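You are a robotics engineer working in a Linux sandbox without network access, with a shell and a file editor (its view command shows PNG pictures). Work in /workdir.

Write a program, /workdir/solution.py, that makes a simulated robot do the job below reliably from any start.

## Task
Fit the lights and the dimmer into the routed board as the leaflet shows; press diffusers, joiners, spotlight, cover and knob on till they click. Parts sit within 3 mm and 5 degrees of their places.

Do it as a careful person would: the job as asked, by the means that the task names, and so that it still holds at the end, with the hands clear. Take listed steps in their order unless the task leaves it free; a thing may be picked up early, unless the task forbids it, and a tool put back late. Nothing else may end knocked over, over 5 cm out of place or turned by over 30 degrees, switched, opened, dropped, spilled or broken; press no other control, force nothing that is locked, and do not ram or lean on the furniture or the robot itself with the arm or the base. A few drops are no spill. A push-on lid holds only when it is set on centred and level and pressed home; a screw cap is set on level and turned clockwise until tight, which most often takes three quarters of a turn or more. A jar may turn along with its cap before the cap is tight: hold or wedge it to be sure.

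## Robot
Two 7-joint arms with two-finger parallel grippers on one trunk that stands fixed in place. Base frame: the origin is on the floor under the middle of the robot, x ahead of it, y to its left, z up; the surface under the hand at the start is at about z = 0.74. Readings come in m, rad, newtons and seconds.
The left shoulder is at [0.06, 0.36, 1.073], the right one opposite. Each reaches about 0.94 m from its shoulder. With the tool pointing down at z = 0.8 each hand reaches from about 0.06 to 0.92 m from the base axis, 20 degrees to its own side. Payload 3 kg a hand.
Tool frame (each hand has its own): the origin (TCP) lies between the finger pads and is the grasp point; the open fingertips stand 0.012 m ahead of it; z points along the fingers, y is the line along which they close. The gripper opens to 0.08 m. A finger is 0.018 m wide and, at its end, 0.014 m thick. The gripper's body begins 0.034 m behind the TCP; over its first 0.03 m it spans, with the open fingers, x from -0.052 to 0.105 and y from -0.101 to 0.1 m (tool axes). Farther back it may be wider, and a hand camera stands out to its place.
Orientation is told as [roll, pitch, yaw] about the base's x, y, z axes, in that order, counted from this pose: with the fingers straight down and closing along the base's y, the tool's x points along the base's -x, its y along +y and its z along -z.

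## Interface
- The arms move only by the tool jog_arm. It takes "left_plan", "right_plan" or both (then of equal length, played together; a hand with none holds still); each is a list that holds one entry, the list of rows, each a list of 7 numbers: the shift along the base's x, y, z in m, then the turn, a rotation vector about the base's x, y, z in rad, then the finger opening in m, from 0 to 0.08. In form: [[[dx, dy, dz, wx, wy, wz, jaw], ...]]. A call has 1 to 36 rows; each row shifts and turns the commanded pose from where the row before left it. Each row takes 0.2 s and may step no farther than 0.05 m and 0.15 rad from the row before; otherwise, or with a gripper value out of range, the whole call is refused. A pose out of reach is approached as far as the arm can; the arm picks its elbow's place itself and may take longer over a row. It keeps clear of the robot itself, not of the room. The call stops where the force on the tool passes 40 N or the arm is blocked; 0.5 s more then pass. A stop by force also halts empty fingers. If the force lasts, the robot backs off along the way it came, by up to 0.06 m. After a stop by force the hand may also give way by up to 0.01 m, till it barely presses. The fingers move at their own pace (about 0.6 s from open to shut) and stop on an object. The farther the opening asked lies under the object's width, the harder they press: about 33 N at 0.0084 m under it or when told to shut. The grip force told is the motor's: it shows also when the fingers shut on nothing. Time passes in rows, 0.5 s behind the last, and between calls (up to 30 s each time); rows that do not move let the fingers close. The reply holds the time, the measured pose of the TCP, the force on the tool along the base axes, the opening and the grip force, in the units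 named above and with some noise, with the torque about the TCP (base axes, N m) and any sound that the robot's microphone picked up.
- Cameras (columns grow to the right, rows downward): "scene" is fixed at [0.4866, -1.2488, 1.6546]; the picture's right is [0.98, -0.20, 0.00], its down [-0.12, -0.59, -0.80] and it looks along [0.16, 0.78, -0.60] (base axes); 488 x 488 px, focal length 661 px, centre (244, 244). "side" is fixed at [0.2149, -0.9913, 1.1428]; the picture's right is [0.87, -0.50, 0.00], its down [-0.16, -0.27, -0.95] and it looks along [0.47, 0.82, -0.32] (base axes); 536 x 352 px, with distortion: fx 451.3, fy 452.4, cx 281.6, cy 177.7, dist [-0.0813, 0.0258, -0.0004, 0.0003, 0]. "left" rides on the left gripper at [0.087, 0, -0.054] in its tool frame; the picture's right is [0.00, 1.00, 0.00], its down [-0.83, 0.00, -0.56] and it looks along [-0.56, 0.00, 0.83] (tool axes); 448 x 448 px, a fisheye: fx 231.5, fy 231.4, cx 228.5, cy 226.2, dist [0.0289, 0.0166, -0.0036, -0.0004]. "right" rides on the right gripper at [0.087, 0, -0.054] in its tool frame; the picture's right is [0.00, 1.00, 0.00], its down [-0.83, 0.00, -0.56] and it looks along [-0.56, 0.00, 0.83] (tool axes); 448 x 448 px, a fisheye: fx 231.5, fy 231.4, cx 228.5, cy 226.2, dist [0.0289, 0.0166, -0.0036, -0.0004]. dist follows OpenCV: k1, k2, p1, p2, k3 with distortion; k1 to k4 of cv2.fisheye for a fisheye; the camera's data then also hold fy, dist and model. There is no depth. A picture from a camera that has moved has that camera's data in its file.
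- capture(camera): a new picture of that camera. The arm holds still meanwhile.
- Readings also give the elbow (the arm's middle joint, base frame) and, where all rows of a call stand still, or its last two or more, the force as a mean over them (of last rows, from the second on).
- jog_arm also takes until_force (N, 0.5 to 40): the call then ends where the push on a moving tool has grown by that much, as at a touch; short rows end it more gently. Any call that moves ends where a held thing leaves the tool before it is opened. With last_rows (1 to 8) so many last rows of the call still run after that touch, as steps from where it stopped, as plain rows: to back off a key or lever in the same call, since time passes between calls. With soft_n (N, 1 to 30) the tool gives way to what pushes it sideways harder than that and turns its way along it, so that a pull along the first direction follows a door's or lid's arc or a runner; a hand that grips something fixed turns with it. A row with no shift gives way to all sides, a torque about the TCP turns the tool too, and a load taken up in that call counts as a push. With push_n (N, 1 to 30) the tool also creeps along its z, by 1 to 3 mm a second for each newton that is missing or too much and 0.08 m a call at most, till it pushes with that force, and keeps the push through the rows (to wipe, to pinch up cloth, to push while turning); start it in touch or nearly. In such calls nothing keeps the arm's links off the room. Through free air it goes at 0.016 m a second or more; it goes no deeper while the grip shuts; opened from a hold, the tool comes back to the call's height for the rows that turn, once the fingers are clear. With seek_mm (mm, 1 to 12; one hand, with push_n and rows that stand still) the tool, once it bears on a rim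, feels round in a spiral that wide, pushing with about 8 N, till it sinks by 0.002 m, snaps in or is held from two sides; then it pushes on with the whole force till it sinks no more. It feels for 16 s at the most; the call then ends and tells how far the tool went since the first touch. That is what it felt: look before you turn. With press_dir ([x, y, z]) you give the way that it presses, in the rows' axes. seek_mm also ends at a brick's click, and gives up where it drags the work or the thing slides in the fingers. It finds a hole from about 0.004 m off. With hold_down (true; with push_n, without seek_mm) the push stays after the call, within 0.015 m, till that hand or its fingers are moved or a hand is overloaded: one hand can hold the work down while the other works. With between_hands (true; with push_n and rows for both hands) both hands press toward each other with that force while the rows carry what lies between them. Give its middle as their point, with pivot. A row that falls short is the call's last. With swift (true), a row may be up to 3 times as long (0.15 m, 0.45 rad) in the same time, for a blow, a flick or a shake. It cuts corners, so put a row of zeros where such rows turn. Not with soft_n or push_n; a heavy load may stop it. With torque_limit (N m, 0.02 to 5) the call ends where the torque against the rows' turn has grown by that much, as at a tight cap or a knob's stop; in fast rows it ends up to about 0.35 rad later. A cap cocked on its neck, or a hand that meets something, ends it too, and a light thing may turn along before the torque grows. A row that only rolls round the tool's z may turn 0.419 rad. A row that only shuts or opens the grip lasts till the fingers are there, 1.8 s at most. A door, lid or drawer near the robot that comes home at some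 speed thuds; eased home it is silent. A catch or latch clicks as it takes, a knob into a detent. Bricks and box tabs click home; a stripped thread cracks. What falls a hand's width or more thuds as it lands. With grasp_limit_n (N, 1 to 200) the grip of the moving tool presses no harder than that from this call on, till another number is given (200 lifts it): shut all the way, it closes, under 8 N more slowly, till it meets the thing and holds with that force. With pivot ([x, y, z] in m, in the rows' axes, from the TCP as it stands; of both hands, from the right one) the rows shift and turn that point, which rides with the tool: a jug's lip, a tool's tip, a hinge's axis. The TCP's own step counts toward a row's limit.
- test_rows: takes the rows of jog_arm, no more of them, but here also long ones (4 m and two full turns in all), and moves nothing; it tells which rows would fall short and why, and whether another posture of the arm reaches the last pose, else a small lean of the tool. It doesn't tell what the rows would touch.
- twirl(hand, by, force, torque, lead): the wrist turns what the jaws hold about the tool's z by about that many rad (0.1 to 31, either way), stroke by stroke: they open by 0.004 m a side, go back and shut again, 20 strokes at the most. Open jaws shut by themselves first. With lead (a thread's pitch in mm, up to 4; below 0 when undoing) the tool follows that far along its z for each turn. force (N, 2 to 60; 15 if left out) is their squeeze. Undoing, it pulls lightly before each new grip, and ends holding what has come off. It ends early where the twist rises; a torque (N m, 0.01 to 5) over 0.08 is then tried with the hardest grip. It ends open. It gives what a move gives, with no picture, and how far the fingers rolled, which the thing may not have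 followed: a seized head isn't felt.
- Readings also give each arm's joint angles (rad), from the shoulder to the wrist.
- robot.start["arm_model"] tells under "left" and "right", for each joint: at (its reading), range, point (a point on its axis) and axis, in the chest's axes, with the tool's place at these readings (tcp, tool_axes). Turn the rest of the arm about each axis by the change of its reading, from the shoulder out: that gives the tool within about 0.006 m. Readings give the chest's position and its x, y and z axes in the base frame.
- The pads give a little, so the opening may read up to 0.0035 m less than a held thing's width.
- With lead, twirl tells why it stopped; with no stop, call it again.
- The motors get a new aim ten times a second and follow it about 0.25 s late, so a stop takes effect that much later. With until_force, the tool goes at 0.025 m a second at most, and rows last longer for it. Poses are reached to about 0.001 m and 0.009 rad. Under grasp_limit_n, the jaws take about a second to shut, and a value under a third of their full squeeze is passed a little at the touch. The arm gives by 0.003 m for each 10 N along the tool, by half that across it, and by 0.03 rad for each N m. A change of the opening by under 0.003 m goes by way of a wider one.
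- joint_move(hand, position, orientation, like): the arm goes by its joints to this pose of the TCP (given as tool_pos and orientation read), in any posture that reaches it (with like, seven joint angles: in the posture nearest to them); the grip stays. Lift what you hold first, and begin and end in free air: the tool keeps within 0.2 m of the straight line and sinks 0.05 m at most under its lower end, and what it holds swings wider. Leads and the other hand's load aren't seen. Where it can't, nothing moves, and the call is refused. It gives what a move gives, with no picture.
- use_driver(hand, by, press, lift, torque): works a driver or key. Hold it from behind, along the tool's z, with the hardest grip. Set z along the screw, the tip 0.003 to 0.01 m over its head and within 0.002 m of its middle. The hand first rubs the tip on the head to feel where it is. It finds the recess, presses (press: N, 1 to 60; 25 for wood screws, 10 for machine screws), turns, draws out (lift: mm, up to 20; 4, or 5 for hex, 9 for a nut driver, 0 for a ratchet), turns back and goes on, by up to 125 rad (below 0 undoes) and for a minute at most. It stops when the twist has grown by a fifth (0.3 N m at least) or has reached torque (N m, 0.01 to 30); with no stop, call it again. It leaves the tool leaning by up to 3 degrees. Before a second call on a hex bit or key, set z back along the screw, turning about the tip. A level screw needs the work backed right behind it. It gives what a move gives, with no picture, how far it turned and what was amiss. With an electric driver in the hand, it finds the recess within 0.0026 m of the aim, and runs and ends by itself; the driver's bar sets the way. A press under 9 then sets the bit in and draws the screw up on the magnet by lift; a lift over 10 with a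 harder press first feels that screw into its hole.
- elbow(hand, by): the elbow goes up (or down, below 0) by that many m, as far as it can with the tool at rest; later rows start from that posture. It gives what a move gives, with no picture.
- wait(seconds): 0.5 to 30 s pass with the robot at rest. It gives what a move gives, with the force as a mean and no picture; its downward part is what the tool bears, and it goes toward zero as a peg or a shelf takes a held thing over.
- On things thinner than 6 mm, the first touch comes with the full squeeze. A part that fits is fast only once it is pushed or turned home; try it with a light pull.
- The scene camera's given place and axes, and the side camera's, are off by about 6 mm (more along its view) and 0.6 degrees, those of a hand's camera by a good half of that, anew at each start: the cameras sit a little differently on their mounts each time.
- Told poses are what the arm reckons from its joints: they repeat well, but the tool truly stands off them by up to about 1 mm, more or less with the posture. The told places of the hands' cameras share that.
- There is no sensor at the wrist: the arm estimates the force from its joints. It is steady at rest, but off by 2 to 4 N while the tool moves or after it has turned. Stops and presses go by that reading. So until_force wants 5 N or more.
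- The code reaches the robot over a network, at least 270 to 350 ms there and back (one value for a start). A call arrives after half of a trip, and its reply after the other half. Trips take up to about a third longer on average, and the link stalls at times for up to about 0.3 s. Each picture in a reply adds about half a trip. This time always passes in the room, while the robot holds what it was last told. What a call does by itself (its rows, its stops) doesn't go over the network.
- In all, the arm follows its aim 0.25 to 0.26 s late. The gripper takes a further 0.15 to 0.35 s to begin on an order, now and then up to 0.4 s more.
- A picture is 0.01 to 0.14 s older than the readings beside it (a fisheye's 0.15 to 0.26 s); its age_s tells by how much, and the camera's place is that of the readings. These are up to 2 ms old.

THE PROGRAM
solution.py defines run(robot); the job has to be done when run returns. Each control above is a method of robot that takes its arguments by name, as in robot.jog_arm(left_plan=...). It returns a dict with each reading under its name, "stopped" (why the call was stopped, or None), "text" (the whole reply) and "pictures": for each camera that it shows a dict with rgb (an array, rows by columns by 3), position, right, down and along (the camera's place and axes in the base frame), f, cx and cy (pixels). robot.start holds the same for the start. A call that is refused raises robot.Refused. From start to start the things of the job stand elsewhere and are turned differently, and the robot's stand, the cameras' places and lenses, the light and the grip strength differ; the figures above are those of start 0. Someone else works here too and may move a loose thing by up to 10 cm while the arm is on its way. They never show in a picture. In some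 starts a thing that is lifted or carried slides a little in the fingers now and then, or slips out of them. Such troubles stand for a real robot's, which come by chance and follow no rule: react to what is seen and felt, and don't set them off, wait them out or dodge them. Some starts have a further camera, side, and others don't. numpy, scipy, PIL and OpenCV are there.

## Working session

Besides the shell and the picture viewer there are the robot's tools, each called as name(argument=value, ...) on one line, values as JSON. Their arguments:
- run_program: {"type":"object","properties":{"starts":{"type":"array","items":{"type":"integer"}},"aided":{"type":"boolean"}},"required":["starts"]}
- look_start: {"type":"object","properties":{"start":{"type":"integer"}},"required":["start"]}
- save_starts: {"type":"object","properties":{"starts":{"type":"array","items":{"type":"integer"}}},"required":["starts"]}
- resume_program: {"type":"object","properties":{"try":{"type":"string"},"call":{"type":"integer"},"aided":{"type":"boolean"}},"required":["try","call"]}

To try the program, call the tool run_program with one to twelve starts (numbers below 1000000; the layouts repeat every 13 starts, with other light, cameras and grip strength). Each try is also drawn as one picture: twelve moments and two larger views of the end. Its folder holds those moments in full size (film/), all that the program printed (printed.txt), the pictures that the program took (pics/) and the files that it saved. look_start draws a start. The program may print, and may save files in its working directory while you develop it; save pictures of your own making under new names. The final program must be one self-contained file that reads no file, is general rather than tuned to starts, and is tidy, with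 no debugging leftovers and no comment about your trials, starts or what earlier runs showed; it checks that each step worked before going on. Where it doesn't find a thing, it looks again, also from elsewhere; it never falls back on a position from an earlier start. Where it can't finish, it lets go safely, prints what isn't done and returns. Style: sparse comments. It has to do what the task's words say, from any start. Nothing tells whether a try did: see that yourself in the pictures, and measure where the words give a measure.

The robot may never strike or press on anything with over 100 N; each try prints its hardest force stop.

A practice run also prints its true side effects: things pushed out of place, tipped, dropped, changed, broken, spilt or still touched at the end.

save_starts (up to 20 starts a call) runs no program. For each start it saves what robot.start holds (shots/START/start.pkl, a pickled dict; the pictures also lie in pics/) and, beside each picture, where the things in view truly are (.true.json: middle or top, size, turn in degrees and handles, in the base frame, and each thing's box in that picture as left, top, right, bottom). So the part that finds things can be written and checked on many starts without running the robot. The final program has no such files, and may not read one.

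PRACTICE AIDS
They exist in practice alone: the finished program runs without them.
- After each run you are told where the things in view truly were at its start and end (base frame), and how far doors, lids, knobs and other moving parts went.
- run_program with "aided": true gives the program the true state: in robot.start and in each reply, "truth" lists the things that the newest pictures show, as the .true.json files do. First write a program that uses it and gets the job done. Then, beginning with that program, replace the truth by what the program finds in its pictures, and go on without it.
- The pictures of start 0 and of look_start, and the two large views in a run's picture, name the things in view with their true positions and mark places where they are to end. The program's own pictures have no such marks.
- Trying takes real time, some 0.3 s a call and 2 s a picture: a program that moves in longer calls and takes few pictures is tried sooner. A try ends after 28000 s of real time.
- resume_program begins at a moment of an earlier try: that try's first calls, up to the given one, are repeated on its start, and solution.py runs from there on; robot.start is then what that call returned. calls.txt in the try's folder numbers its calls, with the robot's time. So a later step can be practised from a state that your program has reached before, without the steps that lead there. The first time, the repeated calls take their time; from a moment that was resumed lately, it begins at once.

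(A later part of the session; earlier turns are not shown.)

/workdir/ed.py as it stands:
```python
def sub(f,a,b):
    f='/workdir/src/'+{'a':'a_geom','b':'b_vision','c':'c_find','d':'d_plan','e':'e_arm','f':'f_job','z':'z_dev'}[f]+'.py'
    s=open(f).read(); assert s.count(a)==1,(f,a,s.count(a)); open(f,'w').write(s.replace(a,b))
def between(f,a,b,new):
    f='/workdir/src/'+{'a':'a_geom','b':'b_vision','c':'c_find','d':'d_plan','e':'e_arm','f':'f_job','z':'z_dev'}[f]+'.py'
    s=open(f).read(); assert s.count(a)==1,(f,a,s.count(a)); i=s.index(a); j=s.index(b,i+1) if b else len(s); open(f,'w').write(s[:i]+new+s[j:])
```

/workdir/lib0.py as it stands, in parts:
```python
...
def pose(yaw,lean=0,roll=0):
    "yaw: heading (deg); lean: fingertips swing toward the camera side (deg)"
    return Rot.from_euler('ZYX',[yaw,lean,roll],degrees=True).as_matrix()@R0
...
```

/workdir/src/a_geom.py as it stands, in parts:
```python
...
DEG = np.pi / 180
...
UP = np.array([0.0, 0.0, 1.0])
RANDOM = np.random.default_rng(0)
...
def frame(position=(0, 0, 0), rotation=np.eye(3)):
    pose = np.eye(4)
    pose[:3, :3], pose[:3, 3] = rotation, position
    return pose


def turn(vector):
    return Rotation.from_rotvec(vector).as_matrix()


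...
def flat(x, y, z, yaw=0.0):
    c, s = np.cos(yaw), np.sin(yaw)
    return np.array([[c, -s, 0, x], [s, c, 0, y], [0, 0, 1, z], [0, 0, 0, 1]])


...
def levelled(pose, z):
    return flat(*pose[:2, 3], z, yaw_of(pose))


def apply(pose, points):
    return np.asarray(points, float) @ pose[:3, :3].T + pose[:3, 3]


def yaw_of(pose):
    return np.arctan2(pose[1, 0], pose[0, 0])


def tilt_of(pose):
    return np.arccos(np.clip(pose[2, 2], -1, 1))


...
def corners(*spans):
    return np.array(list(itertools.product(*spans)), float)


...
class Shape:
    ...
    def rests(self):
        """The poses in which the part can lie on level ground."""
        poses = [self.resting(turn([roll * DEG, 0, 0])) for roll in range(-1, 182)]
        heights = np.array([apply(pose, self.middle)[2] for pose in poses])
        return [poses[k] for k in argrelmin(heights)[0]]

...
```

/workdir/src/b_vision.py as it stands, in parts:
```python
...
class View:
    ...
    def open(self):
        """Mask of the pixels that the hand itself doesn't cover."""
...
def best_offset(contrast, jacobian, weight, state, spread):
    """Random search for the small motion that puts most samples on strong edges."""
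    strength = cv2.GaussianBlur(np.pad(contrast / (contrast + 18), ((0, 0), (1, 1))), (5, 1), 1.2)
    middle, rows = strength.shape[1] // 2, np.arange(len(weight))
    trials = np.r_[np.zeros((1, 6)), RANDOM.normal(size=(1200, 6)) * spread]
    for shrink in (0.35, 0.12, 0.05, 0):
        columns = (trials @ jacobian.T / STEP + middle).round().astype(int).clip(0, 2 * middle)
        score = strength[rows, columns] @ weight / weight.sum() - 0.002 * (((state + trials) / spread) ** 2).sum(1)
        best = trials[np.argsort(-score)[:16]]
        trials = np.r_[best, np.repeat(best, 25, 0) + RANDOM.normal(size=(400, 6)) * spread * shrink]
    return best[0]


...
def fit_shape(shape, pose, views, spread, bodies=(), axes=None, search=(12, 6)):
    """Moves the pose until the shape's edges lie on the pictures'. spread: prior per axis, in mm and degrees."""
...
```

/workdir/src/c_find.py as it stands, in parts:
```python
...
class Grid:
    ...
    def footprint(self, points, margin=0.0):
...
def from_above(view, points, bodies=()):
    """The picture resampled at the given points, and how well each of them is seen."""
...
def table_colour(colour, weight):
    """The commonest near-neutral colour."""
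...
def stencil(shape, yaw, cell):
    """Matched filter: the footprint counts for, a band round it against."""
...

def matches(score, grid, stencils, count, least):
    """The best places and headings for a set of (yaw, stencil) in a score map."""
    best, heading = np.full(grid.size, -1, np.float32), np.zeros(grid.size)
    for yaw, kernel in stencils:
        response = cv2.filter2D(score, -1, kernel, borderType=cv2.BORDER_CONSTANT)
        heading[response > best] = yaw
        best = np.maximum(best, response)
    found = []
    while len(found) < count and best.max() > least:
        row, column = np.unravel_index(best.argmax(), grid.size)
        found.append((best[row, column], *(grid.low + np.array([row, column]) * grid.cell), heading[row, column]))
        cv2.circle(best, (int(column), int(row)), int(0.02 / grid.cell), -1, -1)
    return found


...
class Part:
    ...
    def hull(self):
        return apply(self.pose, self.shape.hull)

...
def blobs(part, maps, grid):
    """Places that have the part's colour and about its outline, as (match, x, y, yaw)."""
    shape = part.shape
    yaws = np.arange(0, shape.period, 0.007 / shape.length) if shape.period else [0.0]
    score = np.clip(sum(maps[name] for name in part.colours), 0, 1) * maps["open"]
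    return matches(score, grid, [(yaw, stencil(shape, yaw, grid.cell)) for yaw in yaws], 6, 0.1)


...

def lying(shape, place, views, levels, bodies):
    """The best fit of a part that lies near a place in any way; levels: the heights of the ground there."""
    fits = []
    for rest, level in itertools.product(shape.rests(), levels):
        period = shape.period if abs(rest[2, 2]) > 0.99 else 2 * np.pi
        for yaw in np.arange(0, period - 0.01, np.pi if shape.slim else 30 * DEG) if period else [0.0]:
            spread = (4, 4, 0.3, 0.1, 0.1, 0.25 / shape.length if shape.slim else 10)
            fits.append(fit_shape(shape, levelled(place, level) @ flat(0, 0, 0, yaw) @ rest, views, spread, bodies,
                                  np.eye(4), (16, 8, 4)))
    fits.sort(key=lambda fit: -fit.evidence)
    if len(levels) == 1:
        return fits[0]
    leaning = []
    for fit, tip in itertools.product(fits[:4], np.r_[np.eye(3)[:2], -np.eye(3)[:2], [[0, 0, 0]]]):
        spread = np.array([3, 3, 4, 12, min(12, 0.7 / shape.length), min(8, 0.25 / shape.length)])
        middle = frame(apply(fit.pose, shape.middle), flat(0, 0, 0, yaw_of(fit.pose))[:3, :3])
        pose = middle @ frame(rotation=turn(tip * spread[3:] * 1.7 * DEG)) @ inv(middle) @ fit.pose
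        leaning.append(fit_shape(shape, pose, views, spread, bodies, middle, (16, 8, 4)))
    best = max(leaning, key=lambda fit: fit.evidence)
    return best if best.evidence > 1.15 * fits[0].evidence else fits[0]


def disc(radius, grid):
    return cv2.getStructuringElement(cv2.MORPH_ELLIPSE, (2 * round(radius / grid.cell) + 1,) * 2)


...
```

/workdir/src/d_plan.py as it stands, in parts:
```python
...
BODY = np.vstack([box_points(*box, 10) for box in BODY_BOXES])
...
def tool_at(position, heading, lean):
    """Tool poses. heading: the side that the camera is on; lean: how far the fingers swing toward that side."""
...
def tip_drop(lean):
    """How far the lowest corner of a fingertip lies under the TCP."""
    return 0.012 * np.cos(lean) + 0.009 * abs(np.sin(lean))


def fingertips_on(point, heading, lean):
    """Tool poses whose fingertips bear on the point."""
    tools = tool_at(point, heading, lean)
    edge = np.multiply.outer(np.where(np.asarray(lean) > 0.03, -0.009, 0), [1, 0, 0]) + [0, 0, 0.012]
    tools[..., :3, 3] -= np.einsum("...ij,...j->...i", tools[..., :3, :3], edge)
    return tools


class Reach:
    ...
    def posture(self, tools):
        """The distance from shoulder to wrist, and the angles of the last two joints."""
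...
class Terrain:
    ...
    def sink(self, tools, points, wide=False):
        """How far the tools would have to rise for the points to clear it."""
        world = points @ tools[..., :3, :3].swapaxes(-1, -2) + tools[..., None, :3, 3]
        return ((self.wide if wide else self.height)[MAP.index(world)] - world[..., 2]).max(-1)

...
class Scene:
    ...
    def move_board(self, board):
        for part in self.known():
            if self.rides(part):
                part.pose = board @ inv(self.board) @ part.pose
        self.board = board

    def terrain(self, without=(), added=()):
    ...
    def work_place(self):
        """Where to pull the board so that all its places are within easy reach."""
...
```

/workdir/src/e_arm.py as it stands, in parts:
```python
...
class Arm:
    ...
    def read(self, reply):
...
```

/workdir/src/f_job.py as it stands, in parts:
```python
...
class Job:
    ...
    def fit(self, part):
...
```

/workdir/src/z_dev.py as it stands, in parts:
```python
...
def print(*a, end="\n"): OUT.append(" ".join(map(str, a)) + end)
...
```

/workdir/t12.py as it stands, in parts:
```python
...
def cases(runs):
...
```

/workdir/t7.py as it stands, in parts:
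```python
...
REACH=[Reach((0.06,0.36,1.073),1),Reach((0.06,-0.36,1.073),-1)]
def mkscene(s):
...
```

```bash
cd /workdir && grep -E "==|lying|blob|gripped|not f|no grip|slipped|\[right|\[left|fell" runs/017*/log.txt | cut -c1-170
```

```text
long light bar 0.62; long diffuser 0.67; medium light bar 0.7; medium diffuser 0.63; short light bar 0.63; short diffuser 0.56; spotlight 0.81; dimmer cover 0.74; dimmer 
 113.0   v15 gripped short diffuser q 0.53 seen 0.62 at [0.8607, 0.1753, 0.7401] yaw 13.0 truth d [ 0.6 -0.7  0.4] tilt 1/0
 126.6      blob short diffuser [0.732, 0.172] sup 0.90 ev 56 True
 126.6      blob short diffuser [0.58, 0.09] sup 0.62 ev 24 True
 126.6      blob short diffuser [0.714, 0.162] sup 0.64 ev 30 True
 126.6      blob short diffuser [0.576, 0.07] sup 0.55 ev 18 True
 126.6      blob short diffuser [0.79, 0.074] sup 0.82 ev 49 True
 126.6      blob short diffuser [0.75, 0.182] sup 0.62 ev 36 True
 153.3   v17 lying short diffuser sup 0.59 ev 112 at [0.732, 0.173, 0.755] levels [0.756, 0.74] truth d [-57.7  99.3 -15.5] tilt 91/179
 153.3 == stand up medium diffuser L c2.0 lean 0 (0.789 0.345 h139)>- strain 0.00 0.00
 164.5   v22 gripped medium diffuser q 0.62 seen 0.68 at [0.7892, 0.345, 0.7401] yaw 139.6 truth d [ 1.2 -0.   0.4] tilt 0/0
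 177.0      blob medium diffuser [0.738, -0.078] sup 0.84 ev 55 True
 177.0      blob medium diffuser [0.78, 0.072] sup 0.55 ev 24 True
 177.0      blob medium diffuser [0.8, 0.074] sup 0.47 ev 16 True
 177.0      blob medium diffuser [0.574, -0.016] sup 0.56 ev 20 False
 177.0      blob medium diffuser [0.57, 0.004] sup 0.59 ev 36 True
 177.0      blob medium diffuser [0.572, -0.036] sup 0.58 ev 34 False
 215.2   v24 lying medium diffuser sup 0.55 ev 86 at [0.738, -0.079, 0.776] levels [0.764, 0.754] truth d [ 2.  -1.2  3.5] tilt 90/78
 215.2 == stand up long diffuser L c2.0 lean 0 (0.736 0.225 h-180)>- strain 0.00 0.00
 228.3   v29 gripped long diffuser q 0.61 seen 0.55 at [0.7362, 0.2261, 0.7403] yaw 0.4 truth d [1.2 0.1 0.6] tilt 0/0
 239.4      blob long diffuser [0.754, 0.17] sup 0.86 ev 67 True
 239.4      blob long diffuser [0.768, 0.186] sup 0.76 ev 54 True
 239.4      blob long diffuser [0.842, 0.252] sup 0.66 ev 27 True
 239.4      blob long diffuser [0.826, 0.236] sup 0.68 ev 32 True
 239.4      blob long diffuser [0.784, 0.2] sup 0.70 ev 42 True
 239.4      blob long diffuser [0.808, 0.22] sup 0.70 ev 35 True
 264.1   v31 lying long diffuser sup 0.64 ev 136 at [0.756, 0.168, 0.762] levels [0.74, 0.764, 0.757] truth d [ 0.4 -0.4  0.8] tilt 10/9
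 264.1 == stand up spotlight R c2.0 lean 0 (0.650 -0.466 h-157)>- strain 0.00 0.00
 282.5   v36 gripped spotlight q 0.73 seen 0.62 at [0.6513, -0.4653, 0.7402] yaw -0.0 truth d [0.3 1.8 0.2] tilt 0/0
 292.8      blob spotlight [0.678, -0.432] sup 0.90 ev 32 True
 292.8      blob spotlight [0.698, -0.434] sup 0.34 ev -1 False
 292.8      blob spotlight [0.676, -0.452] sup 0.90 ev 32 True
 292.8      blob spotlight [0.658, -0.434] sup 0.42 ev 4 True
 292.8      blob spotlight [0.68, -0.412] sup 0.38 ev 2 True
 292.8      blob spotlight [0.66, -0.414] sup 0.32 ev -2 False
 318.3   v38 lying spotlight sup 0.25 ev -21 at [0.676, -0.441, 0.751] levels [0.74] truth d [-2.6 -7.6 -0. ] tilt 0/180
 344.2   v42 lying spotlight sup 0.65 ev 75 at [0.679, -0.432, 0.751] levels [0.74] truth d [-0.1  0.8  0.3] tilt 0/0
 344.2 no grip short diffuser
 344.2 no grip short light bar
 344.2 == stand up medium diffuser R c7.1 lean 23 (0.738 -0.079 h-114)>- strain 0.10 0.00
 355.2    [right] stopped in row 9 (right hand): the force on the tool changed by as much as was asked; the  ["stopped in row 9 (right hand): the force on the tool change
 361.0      blob medium diffuser [0.738, -0.078] sup 0.81 ev 49 True
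 361.0      blob medium diffuser [0.75, -0.052] sup 0.70 ev 39 True
 361.0      blob medium diffuser [0.678, -0.262] sup 0.38 ev 1 True
 361.0      blob medium diffuser [0.728, -0.1] sup 0.70 ev 39 True
 361.0      blob medium diffuser [0.76, -0.034] sup 0.36 ev 1 True
 361.0      blob medium diffuser [0.662, -0.276] sup 0.09 ev -21 False
 380.2   v48 lying medium diffuser sup 0.61 ev 101 at [0.737, -0.077, 0.773] levels [0.764, 0.754] truth d [-1.2  0.7 -0. ] tilt 90/90
 380.2 == stand up dimmer knob R c2.0 lean 0 (0.779 -0.352 h-151)>- strain 0.00 0.00
 392.2   v53 gripped dimmer knob q 0.64 seen 0.46 at [0.7792, -0.3516, 0.74] yaw 0.0 truth d [0.1 1.4 0. ] tilt 0/1
 405.2      blob dimmer knob [0.728, -0.004] sup 0.89 ev 22 True
 405.2      blob dimmer knob [0.544, 0.088] sup 0.44 ev 4 False
 405.2      blob dimmer knob [0.544, 0.062] sup 0.42 ev 5 False
 405.2      blob dimmer knob [0.506, 0.066] sup 0.39 ev 2 False
 405.2      blob dimmer knob [0.52, 0.09] sup 0.32 ev -2 False
 405.2      blob dimmer knob [0.82, -0.162] sup 0.59 ev 12 True
 429.1   v55 lying dimmer knob sup 0.64 ev 58 at [0.728, -0.005, 0.773] levels [0.764] truth d [-1.3  1.3  0.3] tilt 0/0
 429.1 no grip short diffuser
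 429.1 == stand up spotlight R c2.0 lean 0 (0.679 -0.432 h-155)>- strain 0.00 0.00
 441.3   v60 gripped spotlight q 0.62 seen 0.44 at [0.6795, -0.431, 0.7404] yaw 0.0 truth d [0.6 2.  0.4] tilt 0/0
 451.6      blob spotlight [0.798, -0.342] sup 0.89 ev 31 True
 451.6      blob spotlight [0.818, -0.34] sup 0.88 ev 31 True
 451.6      blob spotlight [0.796, -0.322] sup 0.88 ev 31 True
 451.6      blob spotlight [0.778, -0.34] sup 0.31 ev -2 False
 451.6      blob spotlight [0.8, -0.362] sup 0.40 ev 3 True
 451.6      blob spotlight [0.78, -0.36] sup 0.44 ev 6 True
 481.3   v62 lying spotlight sup 0.65 ev 76 at [0.799, -0.341, 0.751] levels [0.74] truth d [-0.4  1.1  0.2] tilt 0/0
 481.3 == stand up medium light bar L c2.0 lean 0 (0.673 0.329 h-173)>- strain 0.00 0.00
 497.7   v67 gripped medium light bar q 0.65 seen 0.74 at [0.6735, 0.3299, 0.7393] yaw 6.7 truth d [ 1.5 -0.  -0.7] tilt 0/0
 507.7      blob medium light bar [0.676, 0.148] sup 0.76 ev 49 True
 507.7      blob medium light bar [0.604, -0.014] sup 0.35 ev -0 False
 507.7      blob medium light bar [0.566, 0.056] sup 0.70 ev 29 True
 507.7      blob medium light bar [0.68, 0.182] sup 0.57 ev 12 True
 507.7      blob medium light bar [0.568, 0.076] sup 0.64 ev 26 True
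 507.7      blob medium light bar [0.674, 0.128] sup 0.81 ev 42 True
 533.6   v69 lying medium light bar sup 0.64 ev 58 at [0.676, 0.146, 0.764] levels [0.74, 0.764, 0.754] truth d [ 0.4  0.3 -0.1] tilt 18/162
 533.6 == stand up long diffuser L c2.8 lean 11 (0.786 0.204 h52)>- strain 0.00 0.00
 548.1   v74 gripped long diffuser q 0.65 seen 0.43 at [0.7618, 0.1718, 0.755] yaw 50.5 truth d [ 1.1 -0.9  1.2] tilt 10/9
 561.8      blob long diffuser [0.704, -0.15] sup 0.62 ev 54 True
 561.8      blob long diffuser [0.738, -0.176] sup 0.53 ev 37 True
 561.8      blob long diffuser [0.686, -0.138] sup 0.55 ev 41 True
 561.8      blob long diffuser [0.668, -0.124] sup 0.49 ev 29 True
 561.8      blob long diffuser [0.756, -0.188] sup 0.50 ev 31 True
 561.8      blob long diffuser [0.65, -0.112] sup 0.44 ev 19 True
 594.5   v76 lying long diffuser sup 0.53 ev 91 at [0.704, -0.15, 0.771] levels [0.764, 0.74, 0.754] truth d [-12.2   8.7   0.2] tilt 0/4
 594.5 == stand up dimmer module L c2.0 lean 0 (0.596 0.038 h-167)>- strain 0.00 0.00
 610.5   v81 gripped dimmer module q 0.69 seen 0.66 at [0.5967, 0.0383, 0.7402] yaw 13.2 truth d [0.6 0.3 0.2] tilt 0/0
 621.9      blob dimmer module [0.804, 0.262] sup 0.71 ev 39 True
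 621.9      blob dimmer module [0.808, 0.282] sup 0.47 ev 10 True
 621.9      blob dimmer module [0.824, 0.264] sup 0.42 ev 7 True
 621.9      blob dimmer module [0.806, 0.242] sup 0.39 ev 3 True
 621.9      blob dimmer module [0.784, 0.26] sup 0.39 ev 4 True
 647.7   v83 lying dimmer module sup 0.72 ev 190 at [0.804, 0.263, 0.75] levels [0.74] truth d [ 0.7 -0.   0.5] tilt 0/0
 647.7 == stand up medium diffuser R c6.4 lean 20 (0.734 -0.076 h-114)>- strain 0.00 0.00
 672.1      blob medium diffuser [0.736, -0.078] sup 0.78 ev 62 True
 672.1      blob medium diffuser [0.676, -0.258] sup 0.24 ev -8 False
 672.1      blob medium diffuser [0.748, -0.052] sup 0.63 ev 39 True
 672.1      blob medium diffuser [0.726, -0.096] sup 0.68 ev 40 True
 672.1      blob medium diffuser [0.66, -0.272] sup 0.08 ev -19 False
 672.1      blob medium diffuser [0.712, -0.24] sup 0.64 ev 40 True
 691.4   v89 lying medium diffuser sup 0.62 ev 102 at [0.736, -0.076, 0.773] levels [0.764, 0.754] truth d [-1.3  0.1  0. ] tilt 90/90
 691.4 == stand up short diffuser L c7.3 lean 1 (0.723 0.167 h32)>- strain 0.00 0.00
 716.4      blob short diffuser [0.732, 0.174] sup 0.84 ev 51 True
 716.4      blob short diffuser [0.792, 0.076] sup 0.71 ev 43 True
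 716.4      blob short diffuser [0.716, 0.16] sup 0.61 ev 25 True
 716.4      blob short diffuser [0.75, 0.184] sup 0.60 ev 25 True
 716.4      blob short diffuser [0.812, 0.072] sup 0.67 ev 33 True
 716.4      blob short diffuser [0.752, 0.204] sup 0.24 ev -10 False
 741.8   v95 lying short diffuser sup 0.67 ev 141 at [0.731, 0.174, 0.754] levels [0.756, 0.74] truth d [-58.8  99.6 -15.8] tilt 91/180
 741.8 == stand up dimmer cover R c2.0 lean 0 (0.758 -0.418 h103)>- strain 0.00 0.00
 759.6   v100 gripped dimmer cover q 0.69 seen 0.69 at [0.7589, -0.418, 0.7405] yaw 13.5 truth d [-0.1  1.1 -0. ] tilt 0/0
 773.9      blob dimmer cover [0.626, -0.176] sup 0.90 ev 56 True
 773.9      blob dimmer cover [0.624, -0.196] sup 0.60 ev 24 True
 773.9      blob dimmer cover [0.622, -0.156] sup 0.55 ev 20 True
 773.9      blob dimmer cover [0.606, -0.178] sup 0.27 ev -8 False
 773.9      blob dimmer cover [0.582, -0.062] sup 0.53 ev 25 True
 773.9      blob dimmer cover [0.572, -0.044] sup 0.21 ev -9 False
 804.7   v102 lying dimmer cover sup 0.74 ev 165 at [0.626, -0.177, 0.76] levels [0.74, 0.764] truth d [-0.3  1.1  1. ] tilt 29/28
 804.7 == stand up spotlight R c2.0 lean 0 (0.800 -0.341 h-164)>- strain 0.00 0.00
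 817.0   v107 gripped spotlight q 0.72 seen 0.60 at [0.7993, -0.3408, 0.7404] yaw -0.0 truth d [0.3 1.2 0.4] tilt 0/0
 833.1      blob spotlight [0.842, -0.008] sup 0.92 ev 32 True
 833.1      blob spotlight [0.81, -0.25] sup 0.44 ev 4 True
 833.1      blob spotlight [0.84, 0.012] sup 0.94 ev 33 True
 833.1      blob spotlight [0.844, -0.248] sup 0.33 ev -1 False
 833.1      blob spotlight [0.84, -0.028] sup 0.52 ev 12 True
 833.1      blob spotlight [0.862, -0.006] sup 0.92 ev 32 True
 852.0   v109 lying spotlight sup 0.46 ev 31 at [0.829, 0.012, 0.782] levels [0.764, 0.754, 0.74] truth d [-16.   21.2   7. ] tilt 0/93
 852.0 == stand up long diffuser R c2.5 lean 4 (0.720 -0.162 h-36)>- strain 0.00 0.00
 864.9   v114 gripped long diffuser q 0.51 seen 0.59 at [0.7037, -0.1489, 0.7648] yaw 144.4 truth d [-12.7   8.6   1.1] tilt 4/4
 875.5      blob long diffuser [0.668, -0.434] sup 0.59 ev 30 True
 875.5      blob long diffuser [0.668, -0.456] sup 0.49 ev 17 True
 875.5      blob long diffuser [0.67, -0.414] sup 0.52 ev 21 True
 875.5      blob long diffuser [0.67, -0.392] sup 0.47 ev 15 True
 875.5      blob long diffuser [0.668, -0.478] sup 0.47 ev 15 True
 875.5      blob long diffuser [0.67, -0.37] sup 0.42 ev 8 True
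 901.4   v116 lying long diffuser sup 0.55 ev 102 at [0.671, -0.433, 0.748] levels [0.74] truth d [0.2 1.  0. ] tilt 48/56
 901.4 no grip short light bar
 901.4 == stand up dimmer knob R c2.0 lean 0 (0.728 -0.005 h-179)>- strain 0.04 0.00
 913.6   v121 gripped dimmer knob q 0.73 seen 0.49 at [0.7282, -0.0042, 0.7645] yaw -0.0 truth d [-0.7  0.8  0.5] tilt 0/0
 925.2      blob dimmer knob [0.558, -0.28] sup 0.29 ev -2 False
 925.2      blob dimmer knob [0.556, -0.26] sup 0.33 ev -1 False
 925.2      blob dimmer knob [0.71, 0.052] sup 0.84 ev 25 False
 925.2      blob dimmer knob [0.82, -0.174] sup 0.79 ev 22 True
 925.2      blob dimmer knob [0.56, -0.3] sup 0.34 ev -0 False
 925.2      blob dimmer knob [0.72, -0.056] sup 0.63 ev 18 False
 954.5   v123 lying dimmer knob sup 0.55 ev 40 at [0.829, -0.174, 0.763] levels [0.754, 0.764] truth d [ 85.  -19.2 -10.2] tilt 0/37
 954.5 == stand up medium diffuser R c6.4 lean 20 (0.736 -0.076 h-114)>- strain 0.00 0.00
 971.4      blob medium diffuser [0.734, -0.076] sup 0.81 ev 66 True
 971.4      blob spotlight [0.674, -0.258] sup 0.08 ev -1 False
 971.4      blob medium diffuser [0.7, -0.242] sup 0.48 ev 14 True
 971.4      blob medium diffuser [0.746, -0.052] sup 0.62 ev 39 True
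 971.4      blob medium diffuser [0.724, -0.096] sup 0.63 ev 40 True
 971.4      blob spotlight [0.852, -0.018] sup 0.77 ev 27 True
 994.4   v129 lying medium diffuser sup 0.59 ev 92 at [0.734, -0.075, 0.773] levels [0.764, 0.754] truth d [-0.9  0.5  0.1] tilt 90/90
 994.4 == stand up joiner R c2.0 lean 0 (0.738 -0.517 h147)>- strain 0.00 0.00
1010.8   v134 gripped joiner q 0.72 seen 0.60 at [0.7385, -0.5171, 0.7403] yaw -0.0 truth d [0.5 0.9 0.3] tilt 0/0
1025.2      blob joiner [0.772, 0.054] sup 0.72 ev 11 False
1025.2      blob joiner [0.744, 0.1] sup 0.46 ev 6 False
1025.2      blob joiner [0.722, 0.028] sup 0.45 ev 6 False
1025.2      blob joiner [0.808, 0.004] sup 0.45 ev 3 False
1025.2      blob joiner [0.766, 0.1] sup 0.61 ev 13 False
1025.2      blob joiner [0.676, -0.318] sup 0.69 ev 9 True
1055.0   v136 lying joiner sup 0.17 ev -38 at [0.678, -0.317, 0.77] levels [0.74, 0.76, 0.752] truth d [-44.3 -31.   18.5] tilt 0/93
1063.0      blob joiner [0.682, 0.148] sup 0.53 ev 7 True
1063.0      blob joiner [0.742, -0.158] sup 0.75 ev 23 False
1063.0      blob joiner [0.672, 0.1] sup 0.56 ev 11 True
1063.0      blob joiner [0.798, 0.1] sup 0.81 ev 16 False
1063.0      blob joiner [0.728, 0.032] sup 0.61 ev 12 True
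1063.0      blob joiner [0.786, 0.146] sup 0.23 ev -4 False
1093.7   v141 lying joiner sup 0.32 ev -8 at [0.725, 0.035, 0.784] levels [0.764, 0.804] truth d [-58.6 142.2   9. ] tilt 0/92
1117.1   v145 lying joiner sup 0.33 ev -4 at [0.664, 0.094, 0.766] levels [0.764, 0.788, 0.754] truth d [-119.8  200.6   -8.5] tilt 0/91
1122.7      blob joiner [0.79, -0.108] sup 0.87 ev 41 True
1122.7      blob joiner [0.74, -0.144] sup 0.59 ev 10 False
1122.7      blob joiner [0.772, -0.098] sup 0.87 ev 41 True
1122.7      blob joiner [0.698, 0.146] sup 0.68 ev 15 True
1122.7      blob joiner [0.728, 0.148] sup 0.66 ev 9 True
1122.7      blob joiner [0.516, 0.094] sup 0.59 ev 10 True
1149.5   v150 lying joiner sup 0.72 ev 116 at [0.784, -0.106, 0.775] levels [0.764] truth d [-0.5  1.5  0.4] tilt 0/0
1149.5 == stand up short diffuser L c7.5 lean 10 (0.750 0.187 h35)>- strain 0.00 0.00
1173.3      blob short diffuser [0.732, 0.174] sup 0.80 ev 46 True
1173.3      blob short diffuser [0.79, 0.076] sup 0.74 ev 47 True
1173.3      blob short diffuser [0.842, -0.004] sup 0.55 ev 21 True
1173.3      blob short diffuser [0.716, 0.16] sup 0.68 ev 31 True
1173.3      blob short diffuser [0.75, 0.184] sup 0.53 ev 23 True
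1173.3      blob short diffuser [0.83, -0.022] sup 0.61 ev 24 True
1210.6   v156 lying short diffuser sup 0.60 ev 101 at [0.79, 0.075, 0.77] levels [0.754, 0.764] truth d [-0.  -0.2  0.5] tilt 91/92
1210.6 == stand up dimmer module L c2.0 lean 0 (0.804 0.262 h172)>- strain 0.00 0.00
1227.8   v161 gripped dimmer module q 0.69 seen 0.66 at [0.8044, 0.2626, 0.7404] yaw 82.4 truth d [ 1.2 -0.4  0.4] tilt 0/1
1237.9      blob dimmer module [0.662, 0.326] sup 0.70 ev 38 True
1237.9      blob dimmer module [0.652, 0.344] sup 0.70 ev 38 True
1237.9      blob dimmer module [0.68, 0.336] sup 0.42 ev 6 True
1237.9      blob dimmer module [0.642, 0.322] sup 0.38 ev 3 True
1237.9      blob dimmer module [0.672, 0.308] sup 0.42 ev 5 True
1260.4   v163 lying dimmer module sup 0.76 ev 219 at [0.661, 0.327, 0.75] levels [0.74] truth d [0.3 0.1 0.4] tilt 0/0
1260.4 == stand up dimmer cover R c2.2 lean 0 (0.626 -0.177 h180)>- strain 0.00 0.00
1277.2   v168 gripped dimmer cover q 0.60 seen 0.80 at [0.629, -0.1763, 0.7538] yaw -0.7 truth d [-0.4  0.7  1.4] tilt 29/27
1288.4      blob dimmer cover [0.634, -0.176] sup 0.53 ev 14 True
1288.4      blob dimmer cover [0.63, -0.146] sup 0.59 ev 27 True
1288.4      blob dimmer cover [0.834, -0.502] sup 0.56 ev 26 False
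1288.4      blob dimmer cover [0.732, -0.124] sup 0.69 ev 16 True
1288.4      blob dimmer cover [0.632, -0.124] sup 0.63 ev 23 True
1288.4      blob dimmer cover [0.718, -0.108] sup 0.68 ev 17 True
1312.5   v170 lying dimmer cover sup 0.15 ev -86 at [0.632, -0.144, 0.749] levels [0.74, 0.764] truth d [-87.7 184.5   1.6] tilt 0/38
1336.8   v174 lying dimmer cover sup 0.29 ev -33 at [0.645, -0.126, 0.79] levels [0.74, 0.764] truth d [-75.4 203.2  43.4] tilt 0/64
1343.2      blob dimmer cover [0.718, -0.328] sup 0.86 ev 52 True
1343.2      blob dimmer cover [0.784, -0.248] sup 0.57 ev 38 True
1343.2      blob dimmer cover [0.738, -0.326] sup 0.85 ev 51 True
1343.2      blob dimmer cover [0.724, -0.244] sup 0.57 ev 38 True
1343.2      blob dimmer cover [0.728, -0.346] sup 0.42 ev 7 True
1343.2      blob dimmer cover [0.8, -0.262] sup 0.19 ev -19 False
1372.2   v179 lying dimmer cover sup 0.79 ev 156 at [0.72, -0.328, 0.748] levels [0.74, 0.78, 0.762] truth d [-0.1  1.2  0.9] tilt 0/0
```

```bash
cd /workdir && grep -E "confirm medium diff" runs/017*/log.txt | cut -c1-170; python - <<'E'
from ed import *
sub('b','''        trials = np.r_[best, np.repeat(best, 25, 0) + RANDOM.normal(size=(400, 6)) * spread * shrink]
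''','''        along_axes = best[0] + np.vstack([np.diag(spread) * size for size in np.linspace(-2, 2, 30)])
        trials = np.r_[best, along_axes, np.repeat(best, 25, 0) + RANDOM.normal(size=(400, 6)) * spread * shrink]
''')
between('c','def lying(','def disc(','''def lying(shape, place, views, levels, bodies):
    """The best fit of a part that lies near a place in any way; levels: the heights of the ground there."""
    def best_fit(starts, spread):
        fits = [fit_shape(shape, start, views, spread, bodies, place, (16, 8, 4)) for start in starts]
        return max(fits, key=lambda fit: fit.evidence)

    def turned(pose, vector):
        middle = frame(apply(pose, shape.middle), place[:3, :3])
        return middle @ frame(rotation=turn(vector)) @ inv(middle) @ pose

    sway, level_fits = np.minimum([12, 0.9 / shape.length, 0.5 / shape.length], 12), []
    for rest in shape.rests():
        period = shape.period if abs(rest[2, 2]) > 0.99 else 2 * np.pi
        for yaws in np.array_split(np.arange(0, period - 0.01, np.pi if shape.slim else 30 * DEG) if period else [0], 2):
            starts = [levelled(place, level) @ flat(0, 0, 0, yaw) @ rest for level in levels for yaw in yaws]
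            level_fits += [best_fit(starts, (4 + 4 * shape.slim, 4, 0.3, 0.1, 0.1, sway[2]))] if starts else []
    best = max(level_fits, key=lambda fit: fit.evidence)
    if len(levels) == 1:
        return best
    tips = np.r_[np.diag(sway)[:2], -np.diag(sway)[:2], [[0, 0, 0]]] * 1.7 * DEG
    leaning = best_fit([turned(fit.pose, tip) for fit in level_fits for tip in tips], np.r_[4, 3, 4, sway])
    return leaning if leaning.evidence > 1.2 * best.evidence + 5 else best


''')
sub('c','def matches(score, grid, stencils, count, least):\n    """The best places and headings for a set of (yaw, stencil) in a score map."""','def matches(score, grid, stencils, count, least, size=(0.04, 0.04)):\n    """The best places and headings for a set of (yaw, stencil) in a score map, each with room of that size."""')
sub('c','''        cv2.circle(best, (int(column), int(row)), int(0.02 / grid.cell), -1, -1)
''','''        taken = apply(flat(*found[-1][1:3], 0, found[-1][3]), corners((-0.5, 0.5), (-0.5, 0.5), (0,)) * [*size, 0])
        best[grid.footprint(taken)] = -1
''')
sub('c','''[(yaw, stencil(shape, yaw, grid.cell)) for yaw in yaws], 6, 0.1)''','''[(yaw, stencil(shape, yaw, grid.cell)) for yaw in yaws], 8, 0.1,
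                   (1.6 * shape.length, 1.6 * shape.width))''')
E
cat > t13.py <<'E'
from t12 import *
for r,d,vs,p,t,V in cases(sys.argv[1:]):
    if t is None and d['views'][0] not in (123,265,269,273): continue
    t0=time.time(); place=d['place']
    f=lying(p.shape,place,vs[:1] if 0 else [V[d['views'][0]-1]],d['levels'],d['bodies'])
    if t and norm(apply(f.pose,p.shape.middle)[:2]-place[:2,3])<0.04: place=frame(np.r_[apply(f.pose,p.shape.middle)[:2],place[2,3]],flat(0,0,0,yaw_of(f.pose) if p.shape.slim else yaw_of(place))[:3,:3])
    f=lying(p.shape,place,vs,d['levels'],d['bodies'])
    c=apply(f.pose,UP*p.shape.hull[:,2].max()/2)
    inner = apply(f.pose, 0.4 * p.shape.middle + 0.6 * p.shape.skin)
    col=np.median(np.vstack([np.log(c_ / table_colour(v.rgb + 4, v.open))[w > 0] for v in vs for c_, w in [from_above(v, inner[None])]]),0)
    e=(c-t['centre'])*1e3 if t else np.zeros(3)
    bad=t and (norm(e)>3 or abs(t['tilt']-tilt_of(f.pose)/DEG)>5)
    print(r,d['views'][0],p.name,'%s/%.0f'%(t and t['tilt'],tilt_of(f.pose)/DEG),e.round(1),'sup %.2f ev %.0f'%(f.support,f.evidence),col if 'knob' in p.name else '','%.1fs'%(time.time()-t0),'BAD' if bad else '')
E
python t13.py 016 & python t13.py 017 > /tmp/o17; wait; cat /tmp/o17
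```

```text
 159.6   v21 confirm medium diffuser q 0.70 seen 1.00 at [0.7888, 0.3447, 0.7402] yaw 139.1 truth d [ 0.8 -0.3  0.5] tilt 0/0
 351.9   v46 confirm medium diffuser q 0.49 seen 1.00 at [0.7285, -0.0779, 0.7745] yaw 66.1 truth d [-1.1 -3.2  3.2] tilt 90/78
 405.2   v54 confirm medium diffuser q 0.65 seen 1.00 at [0.7305, -0.0748, 0.7729] yaw 66.5 truth d [-0.8 -0.1 -0.1] tilt 90/90
 561.8   v75 confirm medium diffuser q 0.45 seen 1.00 at [0.727, -0.0731, 0.773] yaw 66.4 truth d [-4.4  1.6 -0. ] tilt 90/90
 661.4   v87 confirm medium diffuser q 0.68 seen 1.00 at [0.7304, -0.0735, 0.7729] yaw 66.1 truth d [-1.   1.1 -0.1] tilt 90/90
 773.9   v101 confirm medium diffuser q 0.69 seen 1.00 at [0.7295, -0.0733, 0.773] yaw 65.5 truth d [-1.   0.2  0. ] tilt 90/90
 833.1   v108 confirm medium diffuser q 0.61 seen 0.99 at [0.7293, -0.0738, 0.773] yaw 65.7 truth d [-1.2 -0.2  0. ] tilt 90/90
 860.0   v113 confirm medium diffuser q 0.60 seen 0.70 at [0.7282, -0.0718, 0.773] yaw 65.1 truth d [-2.3  1.7  0. ] tilt 90/90
 908.7   v120 confirm medium diffuser q 0.81 seen 0.89 at [0.7296, -0.0733, 0.773] yaw 66.0 truth d [-0.8  0.3  0. ] tilt 90/90
 925.2   v122 confirm medium diffuser q 0.61 seen 1.00 at [0.729, -0.0729, 0.7729] yaw 66.1 truth d [-1.4  0.7 -0.1] tilt 90/90
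 961.0   v127 confirm medium diffuser q 0.61 seen 1.00 at [0.729, -0.0727, 0.7731] yaw 65.5 truth d [-1.4  0.9  0.1] tilt 90/90
1025.2   v135 confirm medium diffuser q 0.62 seen 1.00 at [0.7274, -0.0721, 0.7731] yaw 64.8 truth d [-1.1  0.4  0.1] tilt 90/90
1063.0   v140 confirm medium diffuser q 0.70 seen 1.00 at [0.7273, -0.0725, 0.773] yaw 65.1 truth d [-1.2 -0.   0. ] tilt 90/90
1122.7   v149 confirm medium diffuser q 0.73 seen 1.00 at [0.7277, -0.0721, 0.773] yaw 65.2 truth d [-0.8  0.5 -0. ] tilt 90/90
016 16 medium light bar 13/13 [-0.1 -0.7  0.3] sup 0.72 ev 135  4.8s 
016 23 joiner 90/90 [0.1 0.  0.6] sup 0.52 ev 46  1.7s 
016 30 joiner 90/90 [-0.7 -0.2  0.3] sup 0.56 ev 44  1.9s 
016 37 short diffuser 90/90 [0.4 0.3 0.1] sup 0.67 ev 119  9.8s 
016 44 joiner 0/0 [-0.1  0.3  0.1] sup 0.70 ev 109  4.5s 
016 51 dimmer knob 0/0 [-0.2 -0.5 -0.1] sup 0.66 ev 61 [ 0.64  0.51 -0.26] 4.4s 
016 58 spotlight 180/180 [-0.2 -0.4 -0.2] sup 0.43 ev 18  4.3s 
016 65 dimmer module 0/0 [-0.1  0.   0.2] sup 0.70 ev 189  16.6s 
016 72 dimmer cover 0/0 [ 0.1 -0.1  0.8] sup 0.80 ev 193  14.6s 
016 79 long light bar 0/0 [ 0.1 -0.  -0.1] sup 0.74 ev 276  7.0s 
016 86 long diffuser 90/90 [ 0.  -0.6  0.1] sup 0.71 ev 215  12.8s 
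016 93 short light bar 0/0 [ 0.4  0.  -0.1] sup 0.79 ev 160  4.2s 
016 99 medium light bar 0/0 [-0.   0.5 -0.1] sup 0.77 ev 194  0.9s 
016 106 short diffuser 180/180 [-0.4 -0.1  0.5] sup 0.79 ev 156  7.4s 
016 113 joiner 0/0 [-0.2 -0.2  0.5] sup 0.68 ev 105  1.9s 
016 258 dimmer knob 0/0 [ 0.6 -0.3  0.2] sup 0.70 ev 70 [ 0.24 -0.02 -0.88] 4.2s 
016 265 short light bar None/83 [0. 0. 0.] sup 0.62 ev 76  5.0s 
016 269 spotlight None/93 [0. 0. 0.] sup 0.42 ev 14  16.9s 
016 273 spotlight None/73 [0. 0. 0.] sup 0.66 ev 87  17.2s 
016 280 dimmer module 0/0 [ 0.3 -0.4  0.3] sup 0.70 ev 181  16.4s 
017 24 medium diffuser 90/90 [ 1.1 -0.9  0.3] sup 0.51 ev 70  8.9s 
017 31 long diffuser 10/9 [ 0.4 -0.4  0.8] sup 0.64 ev 136  15.5s 
017 38 spotlight 0/0 [0.  0.9 0.2] sup 0.64 ev 73  4.0s 
017 42 spotlight 0/0 [-0.1  0.8  0.3] sup 0.65 ev 75  4.2s 
017 48 medium diffuser 90/90 [-1.2  0.7 -0. ] sup 0.61 ev 101  8.6s 
017 55 dimmer knob 0/0 [-1.3  1.3  0.3] sup 0.64 ev 58 [-0.05 -0.37 -1.31] 1.4s 
017 62 spotlight 0/0 [-0.4  1.1  0.2] sup 0.65 ev 76  5.5s 
017 69 medium light bar 18/18 [ 0.4 -0.1 -0.7] sup 0.64 ev 132  7.7s 
017 76 long diffuser 0/0 [-13.8   9.4   0.3] sup 0.50 ev 75  15.4s BAD
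017 83 dimmer module 0/0 [ 0.7 -0.   0.5] sup 0.72 ev 191  5.0s 
017 89 medium diffuser 90/90 [-1.3  0.1  0. ] sup 0.62 ev 101  8.5s 
017 102 dimmer cover 29/29 [-0.3  1.1  0.9] sup 0.72 ev 156  11.2s 
017 109 spotlight 0/0 [-1.5  0.5 -0.3] sup 0.78 ev 98  17.5s 
017 116 long diffuser 48/0 [-1.6  1.1 -0.6] sup 0.53 ev 106  2.0s BAD
017 123 dimmer knob None/35 [0. 0. 0.] sup 0.51 ev 32 [-0.9  -1.26 -1.62] 4.6s 
017 129 medium diffuser 90/90 [-0.9  0.5  0.1] sup 0.59 ev 92  9.0s 
017 150 joiner 0/0 [-0.5  1.5  0.4] sup 0.72 ev 116  1.5s 
017 156 short diffuser 91/92 [ 0.  -0.2  0.3] sup 0.60 ev 101  8.1s 
017 163 dimmer module 0/0 [0.3 0.  0.4] sup 0.76 ev 219  4.6s 
017 179 dimmer cover 0/0 [-0.1  1.2  0.9] sup 0.79 ev 155  14.7s 
```

```bash
cd /workdir && grep -E -A14 "== drag" runs/014*/log.txt | cut -c1-190 | head -60; python t7.py 0 19
```

```text
== layout 6 board [ 0.76 -0.05] -90 pull 0.130 ['dimmer module'] 1.4s
   set down dimmer module R c4.4 l20 (0.60 0.04 h-167)>(0.63 -0.29 h 150) st 0.00 0.00
   set down short diffuser L c4.6 l30 (0.86 0.17 h  16)>(0.84 0.11 h  -0) st 0.06 0.00 0.6s
   drag long light bar L c7.9 l40 (0.93 0.25 h  -7)>(0.85 0.36 h  -7) st 0.88 0.69 0.2s
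  FAIL joinergrep: runs/014*/log.txt: No such file or directory
```

```bash
cd /workdir && ls runs/014_start29; python - <<'E'
import glob
for f in sorted(glob.glob('/workdir/runs/014*/printed.txt')):
    L=open(f).read().split('\n')
    for k,l in enumerate(L):
        if '== drag' in l: print(f); print('\n'.join(x[:170] for x in L[k:k+11]))
E
cat > t10.py <<'E'
from t7 import *
sc=mkscene(19); sc.move_board(sc.work_place())
p=[p for p in sc.parts if p.name=='joiner' and p.pose[0,3]>0.9][0]
for q in sc.parts:
    if q is not p and q.name not in('spotlight','dimmer module','dimmer cover','dimmer knob'): q.seated=True; q.pose=sc.board@q.seat
T=sc.terrain([p]); r=REACH[1]
print(p.pose[:3,3],[(q.name,q.pose[:2,3]) for q in sc.parts if not q.seated])
for lean in (30,40,45,50,55):
  for h in (-60,-45,-30,-15,0,15,30,45):
    t=tool_at(p.pose[:3,3]+UP*(p.tip+tip_drop(lean*DEG)),h*DEG,lean*DEG); d=fingertips_on(p.pose[:3,3]+UP*0.022,h*DEG,lean*DEG)
    print(lean,h,'grip st %.3f'%r.posture(t)[0],'body %.3f'%T.sink(t,BODY,True),'| drag st %.3f'%r.posture(d)[0],'body %.3f'%T.sink(d,BODY,True))
E
python t10.py
```

```text
calls.txt
film
film.png
log.pkl
pics
printed.txt
solution.py
/workdir/runs/014_start29/printed.txt
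 499.8 == drag dimmer cover R c6.0 lean 30 (0.903 -0.336 h-14)>(0.816 -0.361 h-14) strain 0.36 0.35
 507.8   v68 confirm dimmer cover q 0.71 seen 1.00 at [0.9123, -0.339, 0.7401] yaw 18.1 truth d [-0.7 -1. ] z 0.740 tilt 0
 512.4     drag off [ 0.3 -0.2 -0.   0.1  0.  -0.2] Fz 4.3 [-5.4  6.3  0.3] gap 0.0000
 515.5     dragged off [-0.6  0.1 -1.4  0.1  0.  -0.2] Fz 0.3 [-3.7  7.6 -3.7] gap 0.0000
 519.1   v69 confirm dimmer cover q 0.36 seen 1.00 at [0.8288, -0.3603, 0.7402] yaw 17.5 truth d [-51.2 -13.3] z 0.740 tilt 0
dimmer cover 0.92;  523.1 == fit dimmer cover R c3.1 lean 20 (0.881 -0.347 h18)>(0.594 0.130 h3) strain 0.92 0.00
 527.9   v71 confirm dimmer cover q 0.70 seen 1.00 at [0.8804, -0.3473, 0.7402] yaw 18.1 truth d [ 0.4 -0.3] z 0.740 tilt 0
 533.5   v72 gripped dimmer cover q 0.61 seen 0.80 at [0.8802, -0.3469, 0.7404] yaw 18.1 truth d [0.2 0.1] z 0.740 tilt 0
 541.1   v73 hand same 0.64 [-0.  -0.   0.1  0.  -0.3 -0. ] slid 0.64 [ 0.1  0.   0.2  0.  -0.5 -0. ] truth d [ 0.1 -0.2] z 0.785 tilt 0
 541.1   v73 board board q 0.95 seen 0.07 at [0.6563, 0.0087, 0.7402] yaw -86.7 truth d [-0.7 -0.3] z 0.740 tilt 0
 542.9     over off [-0.1 -0.3 18.6 -0.2 -0.3 -0.1] Fz 0.0 [-0.8  0.1  0.3] gap 0.0528
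/workdir/runs/014_start30/printed.txt
 374.8 == drag short diffuser L c11.6 lean 40 (0.930 0.285 h10)>(0.782 0.258 h10) strain 0.80 0.84
 382.5   v43 confirm short diffuser q 0.72 seen 0.80 at [0.931, 0.2846, 0.74] yaw 124.7 truth d [-1.  -0.4] z 0.740 tilt 0
 386.9     drag off [ 0.9  0.2  1.4 -0.1 -0.1  0.3] Fz 3.3 [-3.  -2.7  3.6] gap 0.0000
 388.3     drag off [ 1.9 -0.1  1.4 -0.1 -0.2  0.3] Fz 6.0 [-4.4 -2.3  6.3] gap 0.0000
 392.6     dragged off [ 1.7  0.4 -3.7 -0.1  0.   0.3] Fz -1.5 [-0.4 -4.1 -1.2] gap 0.0000
 396.1   v44 confirm short diffuser q 0.12 seen 1.00 at [0.7893, 0.2613, 0.7401] yaw 123.2 truth d [-94.7 -10.7] z 0.737 tilt 48
short diffuser 0.61;  400.7 == set down short diffuser L c6.5 lean 40 (0.884 0.272 h-56)>(0.650 0.098 h-89) strain 0.77 0.00
 409.9   v46 confirm short diffuser q 0.67 seen 1.00 at [0.883, 0.271, 0.74] yaw 124.2 truth d [-1. -1.] z 0.737 tilt 48
 414.7   v47 gripped short diffuser q 0.55 seen 0.77 at [0.884, 0.2719, 0.7401] yaw 124.0 truth d [-2.  -1.1] z 0.738 tilt 46
 420.1   v48 hand same 0.47 [ 0.1  0.   0.   0.  -0.1  0. ] slid 0.51 [ 0.   0.1  2.5 -0.  -0.2  0. ] truth d [-1.4 -0.5] z 0.750 tilt 46
 424.0   v49 confirm short diffuser q 0.63 seen 1.00 at [0.6516, 0.0989, 0.7401] yaw 91.6 truth d [-2.4 -0.1] z 0.737 tilt 48
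[ 0.93 -0.39  0.74] [('joiner', array([ 0.93, -0.39])), ('spotlight', array([ 0.65, -0.47])), ('dimmer module', array([0.6 , 0.04])), ('dimmer cover', array([ 0.76, -0.42])), ('dimmer knob', array([ 0.78, -0.35]))]
30 -60 grip st 0.751 body 0.238 | drag st 0.750 body 0.227
30 -45 grip st 0.734 body 0.232 | drag st 0.733 body 0.222
30 -30 grip st 0.723 body 0.212 | drag st 0.722 body 0.204
30 -15 grip st 0.716 body 0.153 | drag st 0.716 body 0.148
30 0 grip st 0.715 body 0.101 | drag st 0.714 body 0.095
30 15 grip st 0.717 body 0.054 | drag st 0.717 body 0.048
30 30 grip st 0.725 body -0.011 | drag st 0.724 body -0.019
30 45 grip st 0.738 body -0.037 | drag st 0.737 body 0.135
40 -60 grip st 0.744 body 0.244 | drag st 0.742 body 0.233
40 -45 grip st 0.724 body 0.231 | drag st 0.721 body 0.221
40 -30 grip st 0.711 body 0.198 | drag st 0.707 body 0.185
40 -15 grip st 0.705 body 0.138 | drag st 0.701 body 0.128
40 0 grip st 0.703 body 0.088 | drag st 0.700 body 0.075
40 15 grip st 0.706 body 0.035 | drag st 0.702 body 0.021
40 30 grip st 0.713 body 0.019 | drag st 0.710 body 0.008
40 45 grip st 0.728 body -0.024 | drag st 0.725 body -0.035
45 -60 grip st 0.742 body 0.247 | drag st 0.739 body 0.237
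45 -45 grip st 0.720 body 0.234 | drag st 0.716 body 0.222
45 -30 grip st 0.707 body 0.192 | drag st 0.702 body 0.176
45 -15 grip st 0.702 body 0.132 | drag st 0.697 body 0.118
45 0 grip st 0.701 body 0.080 | drag st 0.696 body 0.065
45 15 grip st 0.703 body 0.029 | drag st 0.697 body 0.014
45 30 grip st 0.709 body 0.035 | drag st 0.705 body 0.024
45 45 grip st 0.725 body -0.018 | drag st 0.721 body -0.029
50 -60 grip st 0.741 body 0.251 | drag st 0.737 body 0.240
50 -45 grip st 0.717 body 0.235 | drag st 0.712 body 0.218
50 -30 grip st 0.704 body 0.186 | drag st 0.698 body 0.168
50 -15 grip st 0.701 body 0.127 | drag st 0.694 body 0.109
50 0 grip st 0.701 body 0.075 | drag st 0.694 body 0.058
50 15 grip st 0.701 body 0.023 | drag st 0.695 body 0.003
50 30 grip st 0.706 body 0.051 | drag st 0.701 body 0.040
50 45 grip st 0.722 body -0.012 | drag st 0.717 body 0.031
55 -60 grip st 0.740 body 0.255 | drag st 0.736 body 0.244
55 -45 grip st 0.715 body 0.233 | drag st 0.710 body 0.217
55 -30 grip st 0.703 body 0.180 | drag st 0.696 body 0.160
55 -15 grip st 0.702 body 0.122 | drag st 0.694 body 0.102
55 0 grip st 0.703 body 0.070 | drag st 0.695 body 0.048
55 15 grip st 0.701 body 0.018 | drag st 0.693 body -0.004
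55 30 grip st 0.705 body 0.062 | drag st 0.698 body 0.055
55 45 grip st 0.720 body 0.053 | drag st 0.715 body 0.047
```

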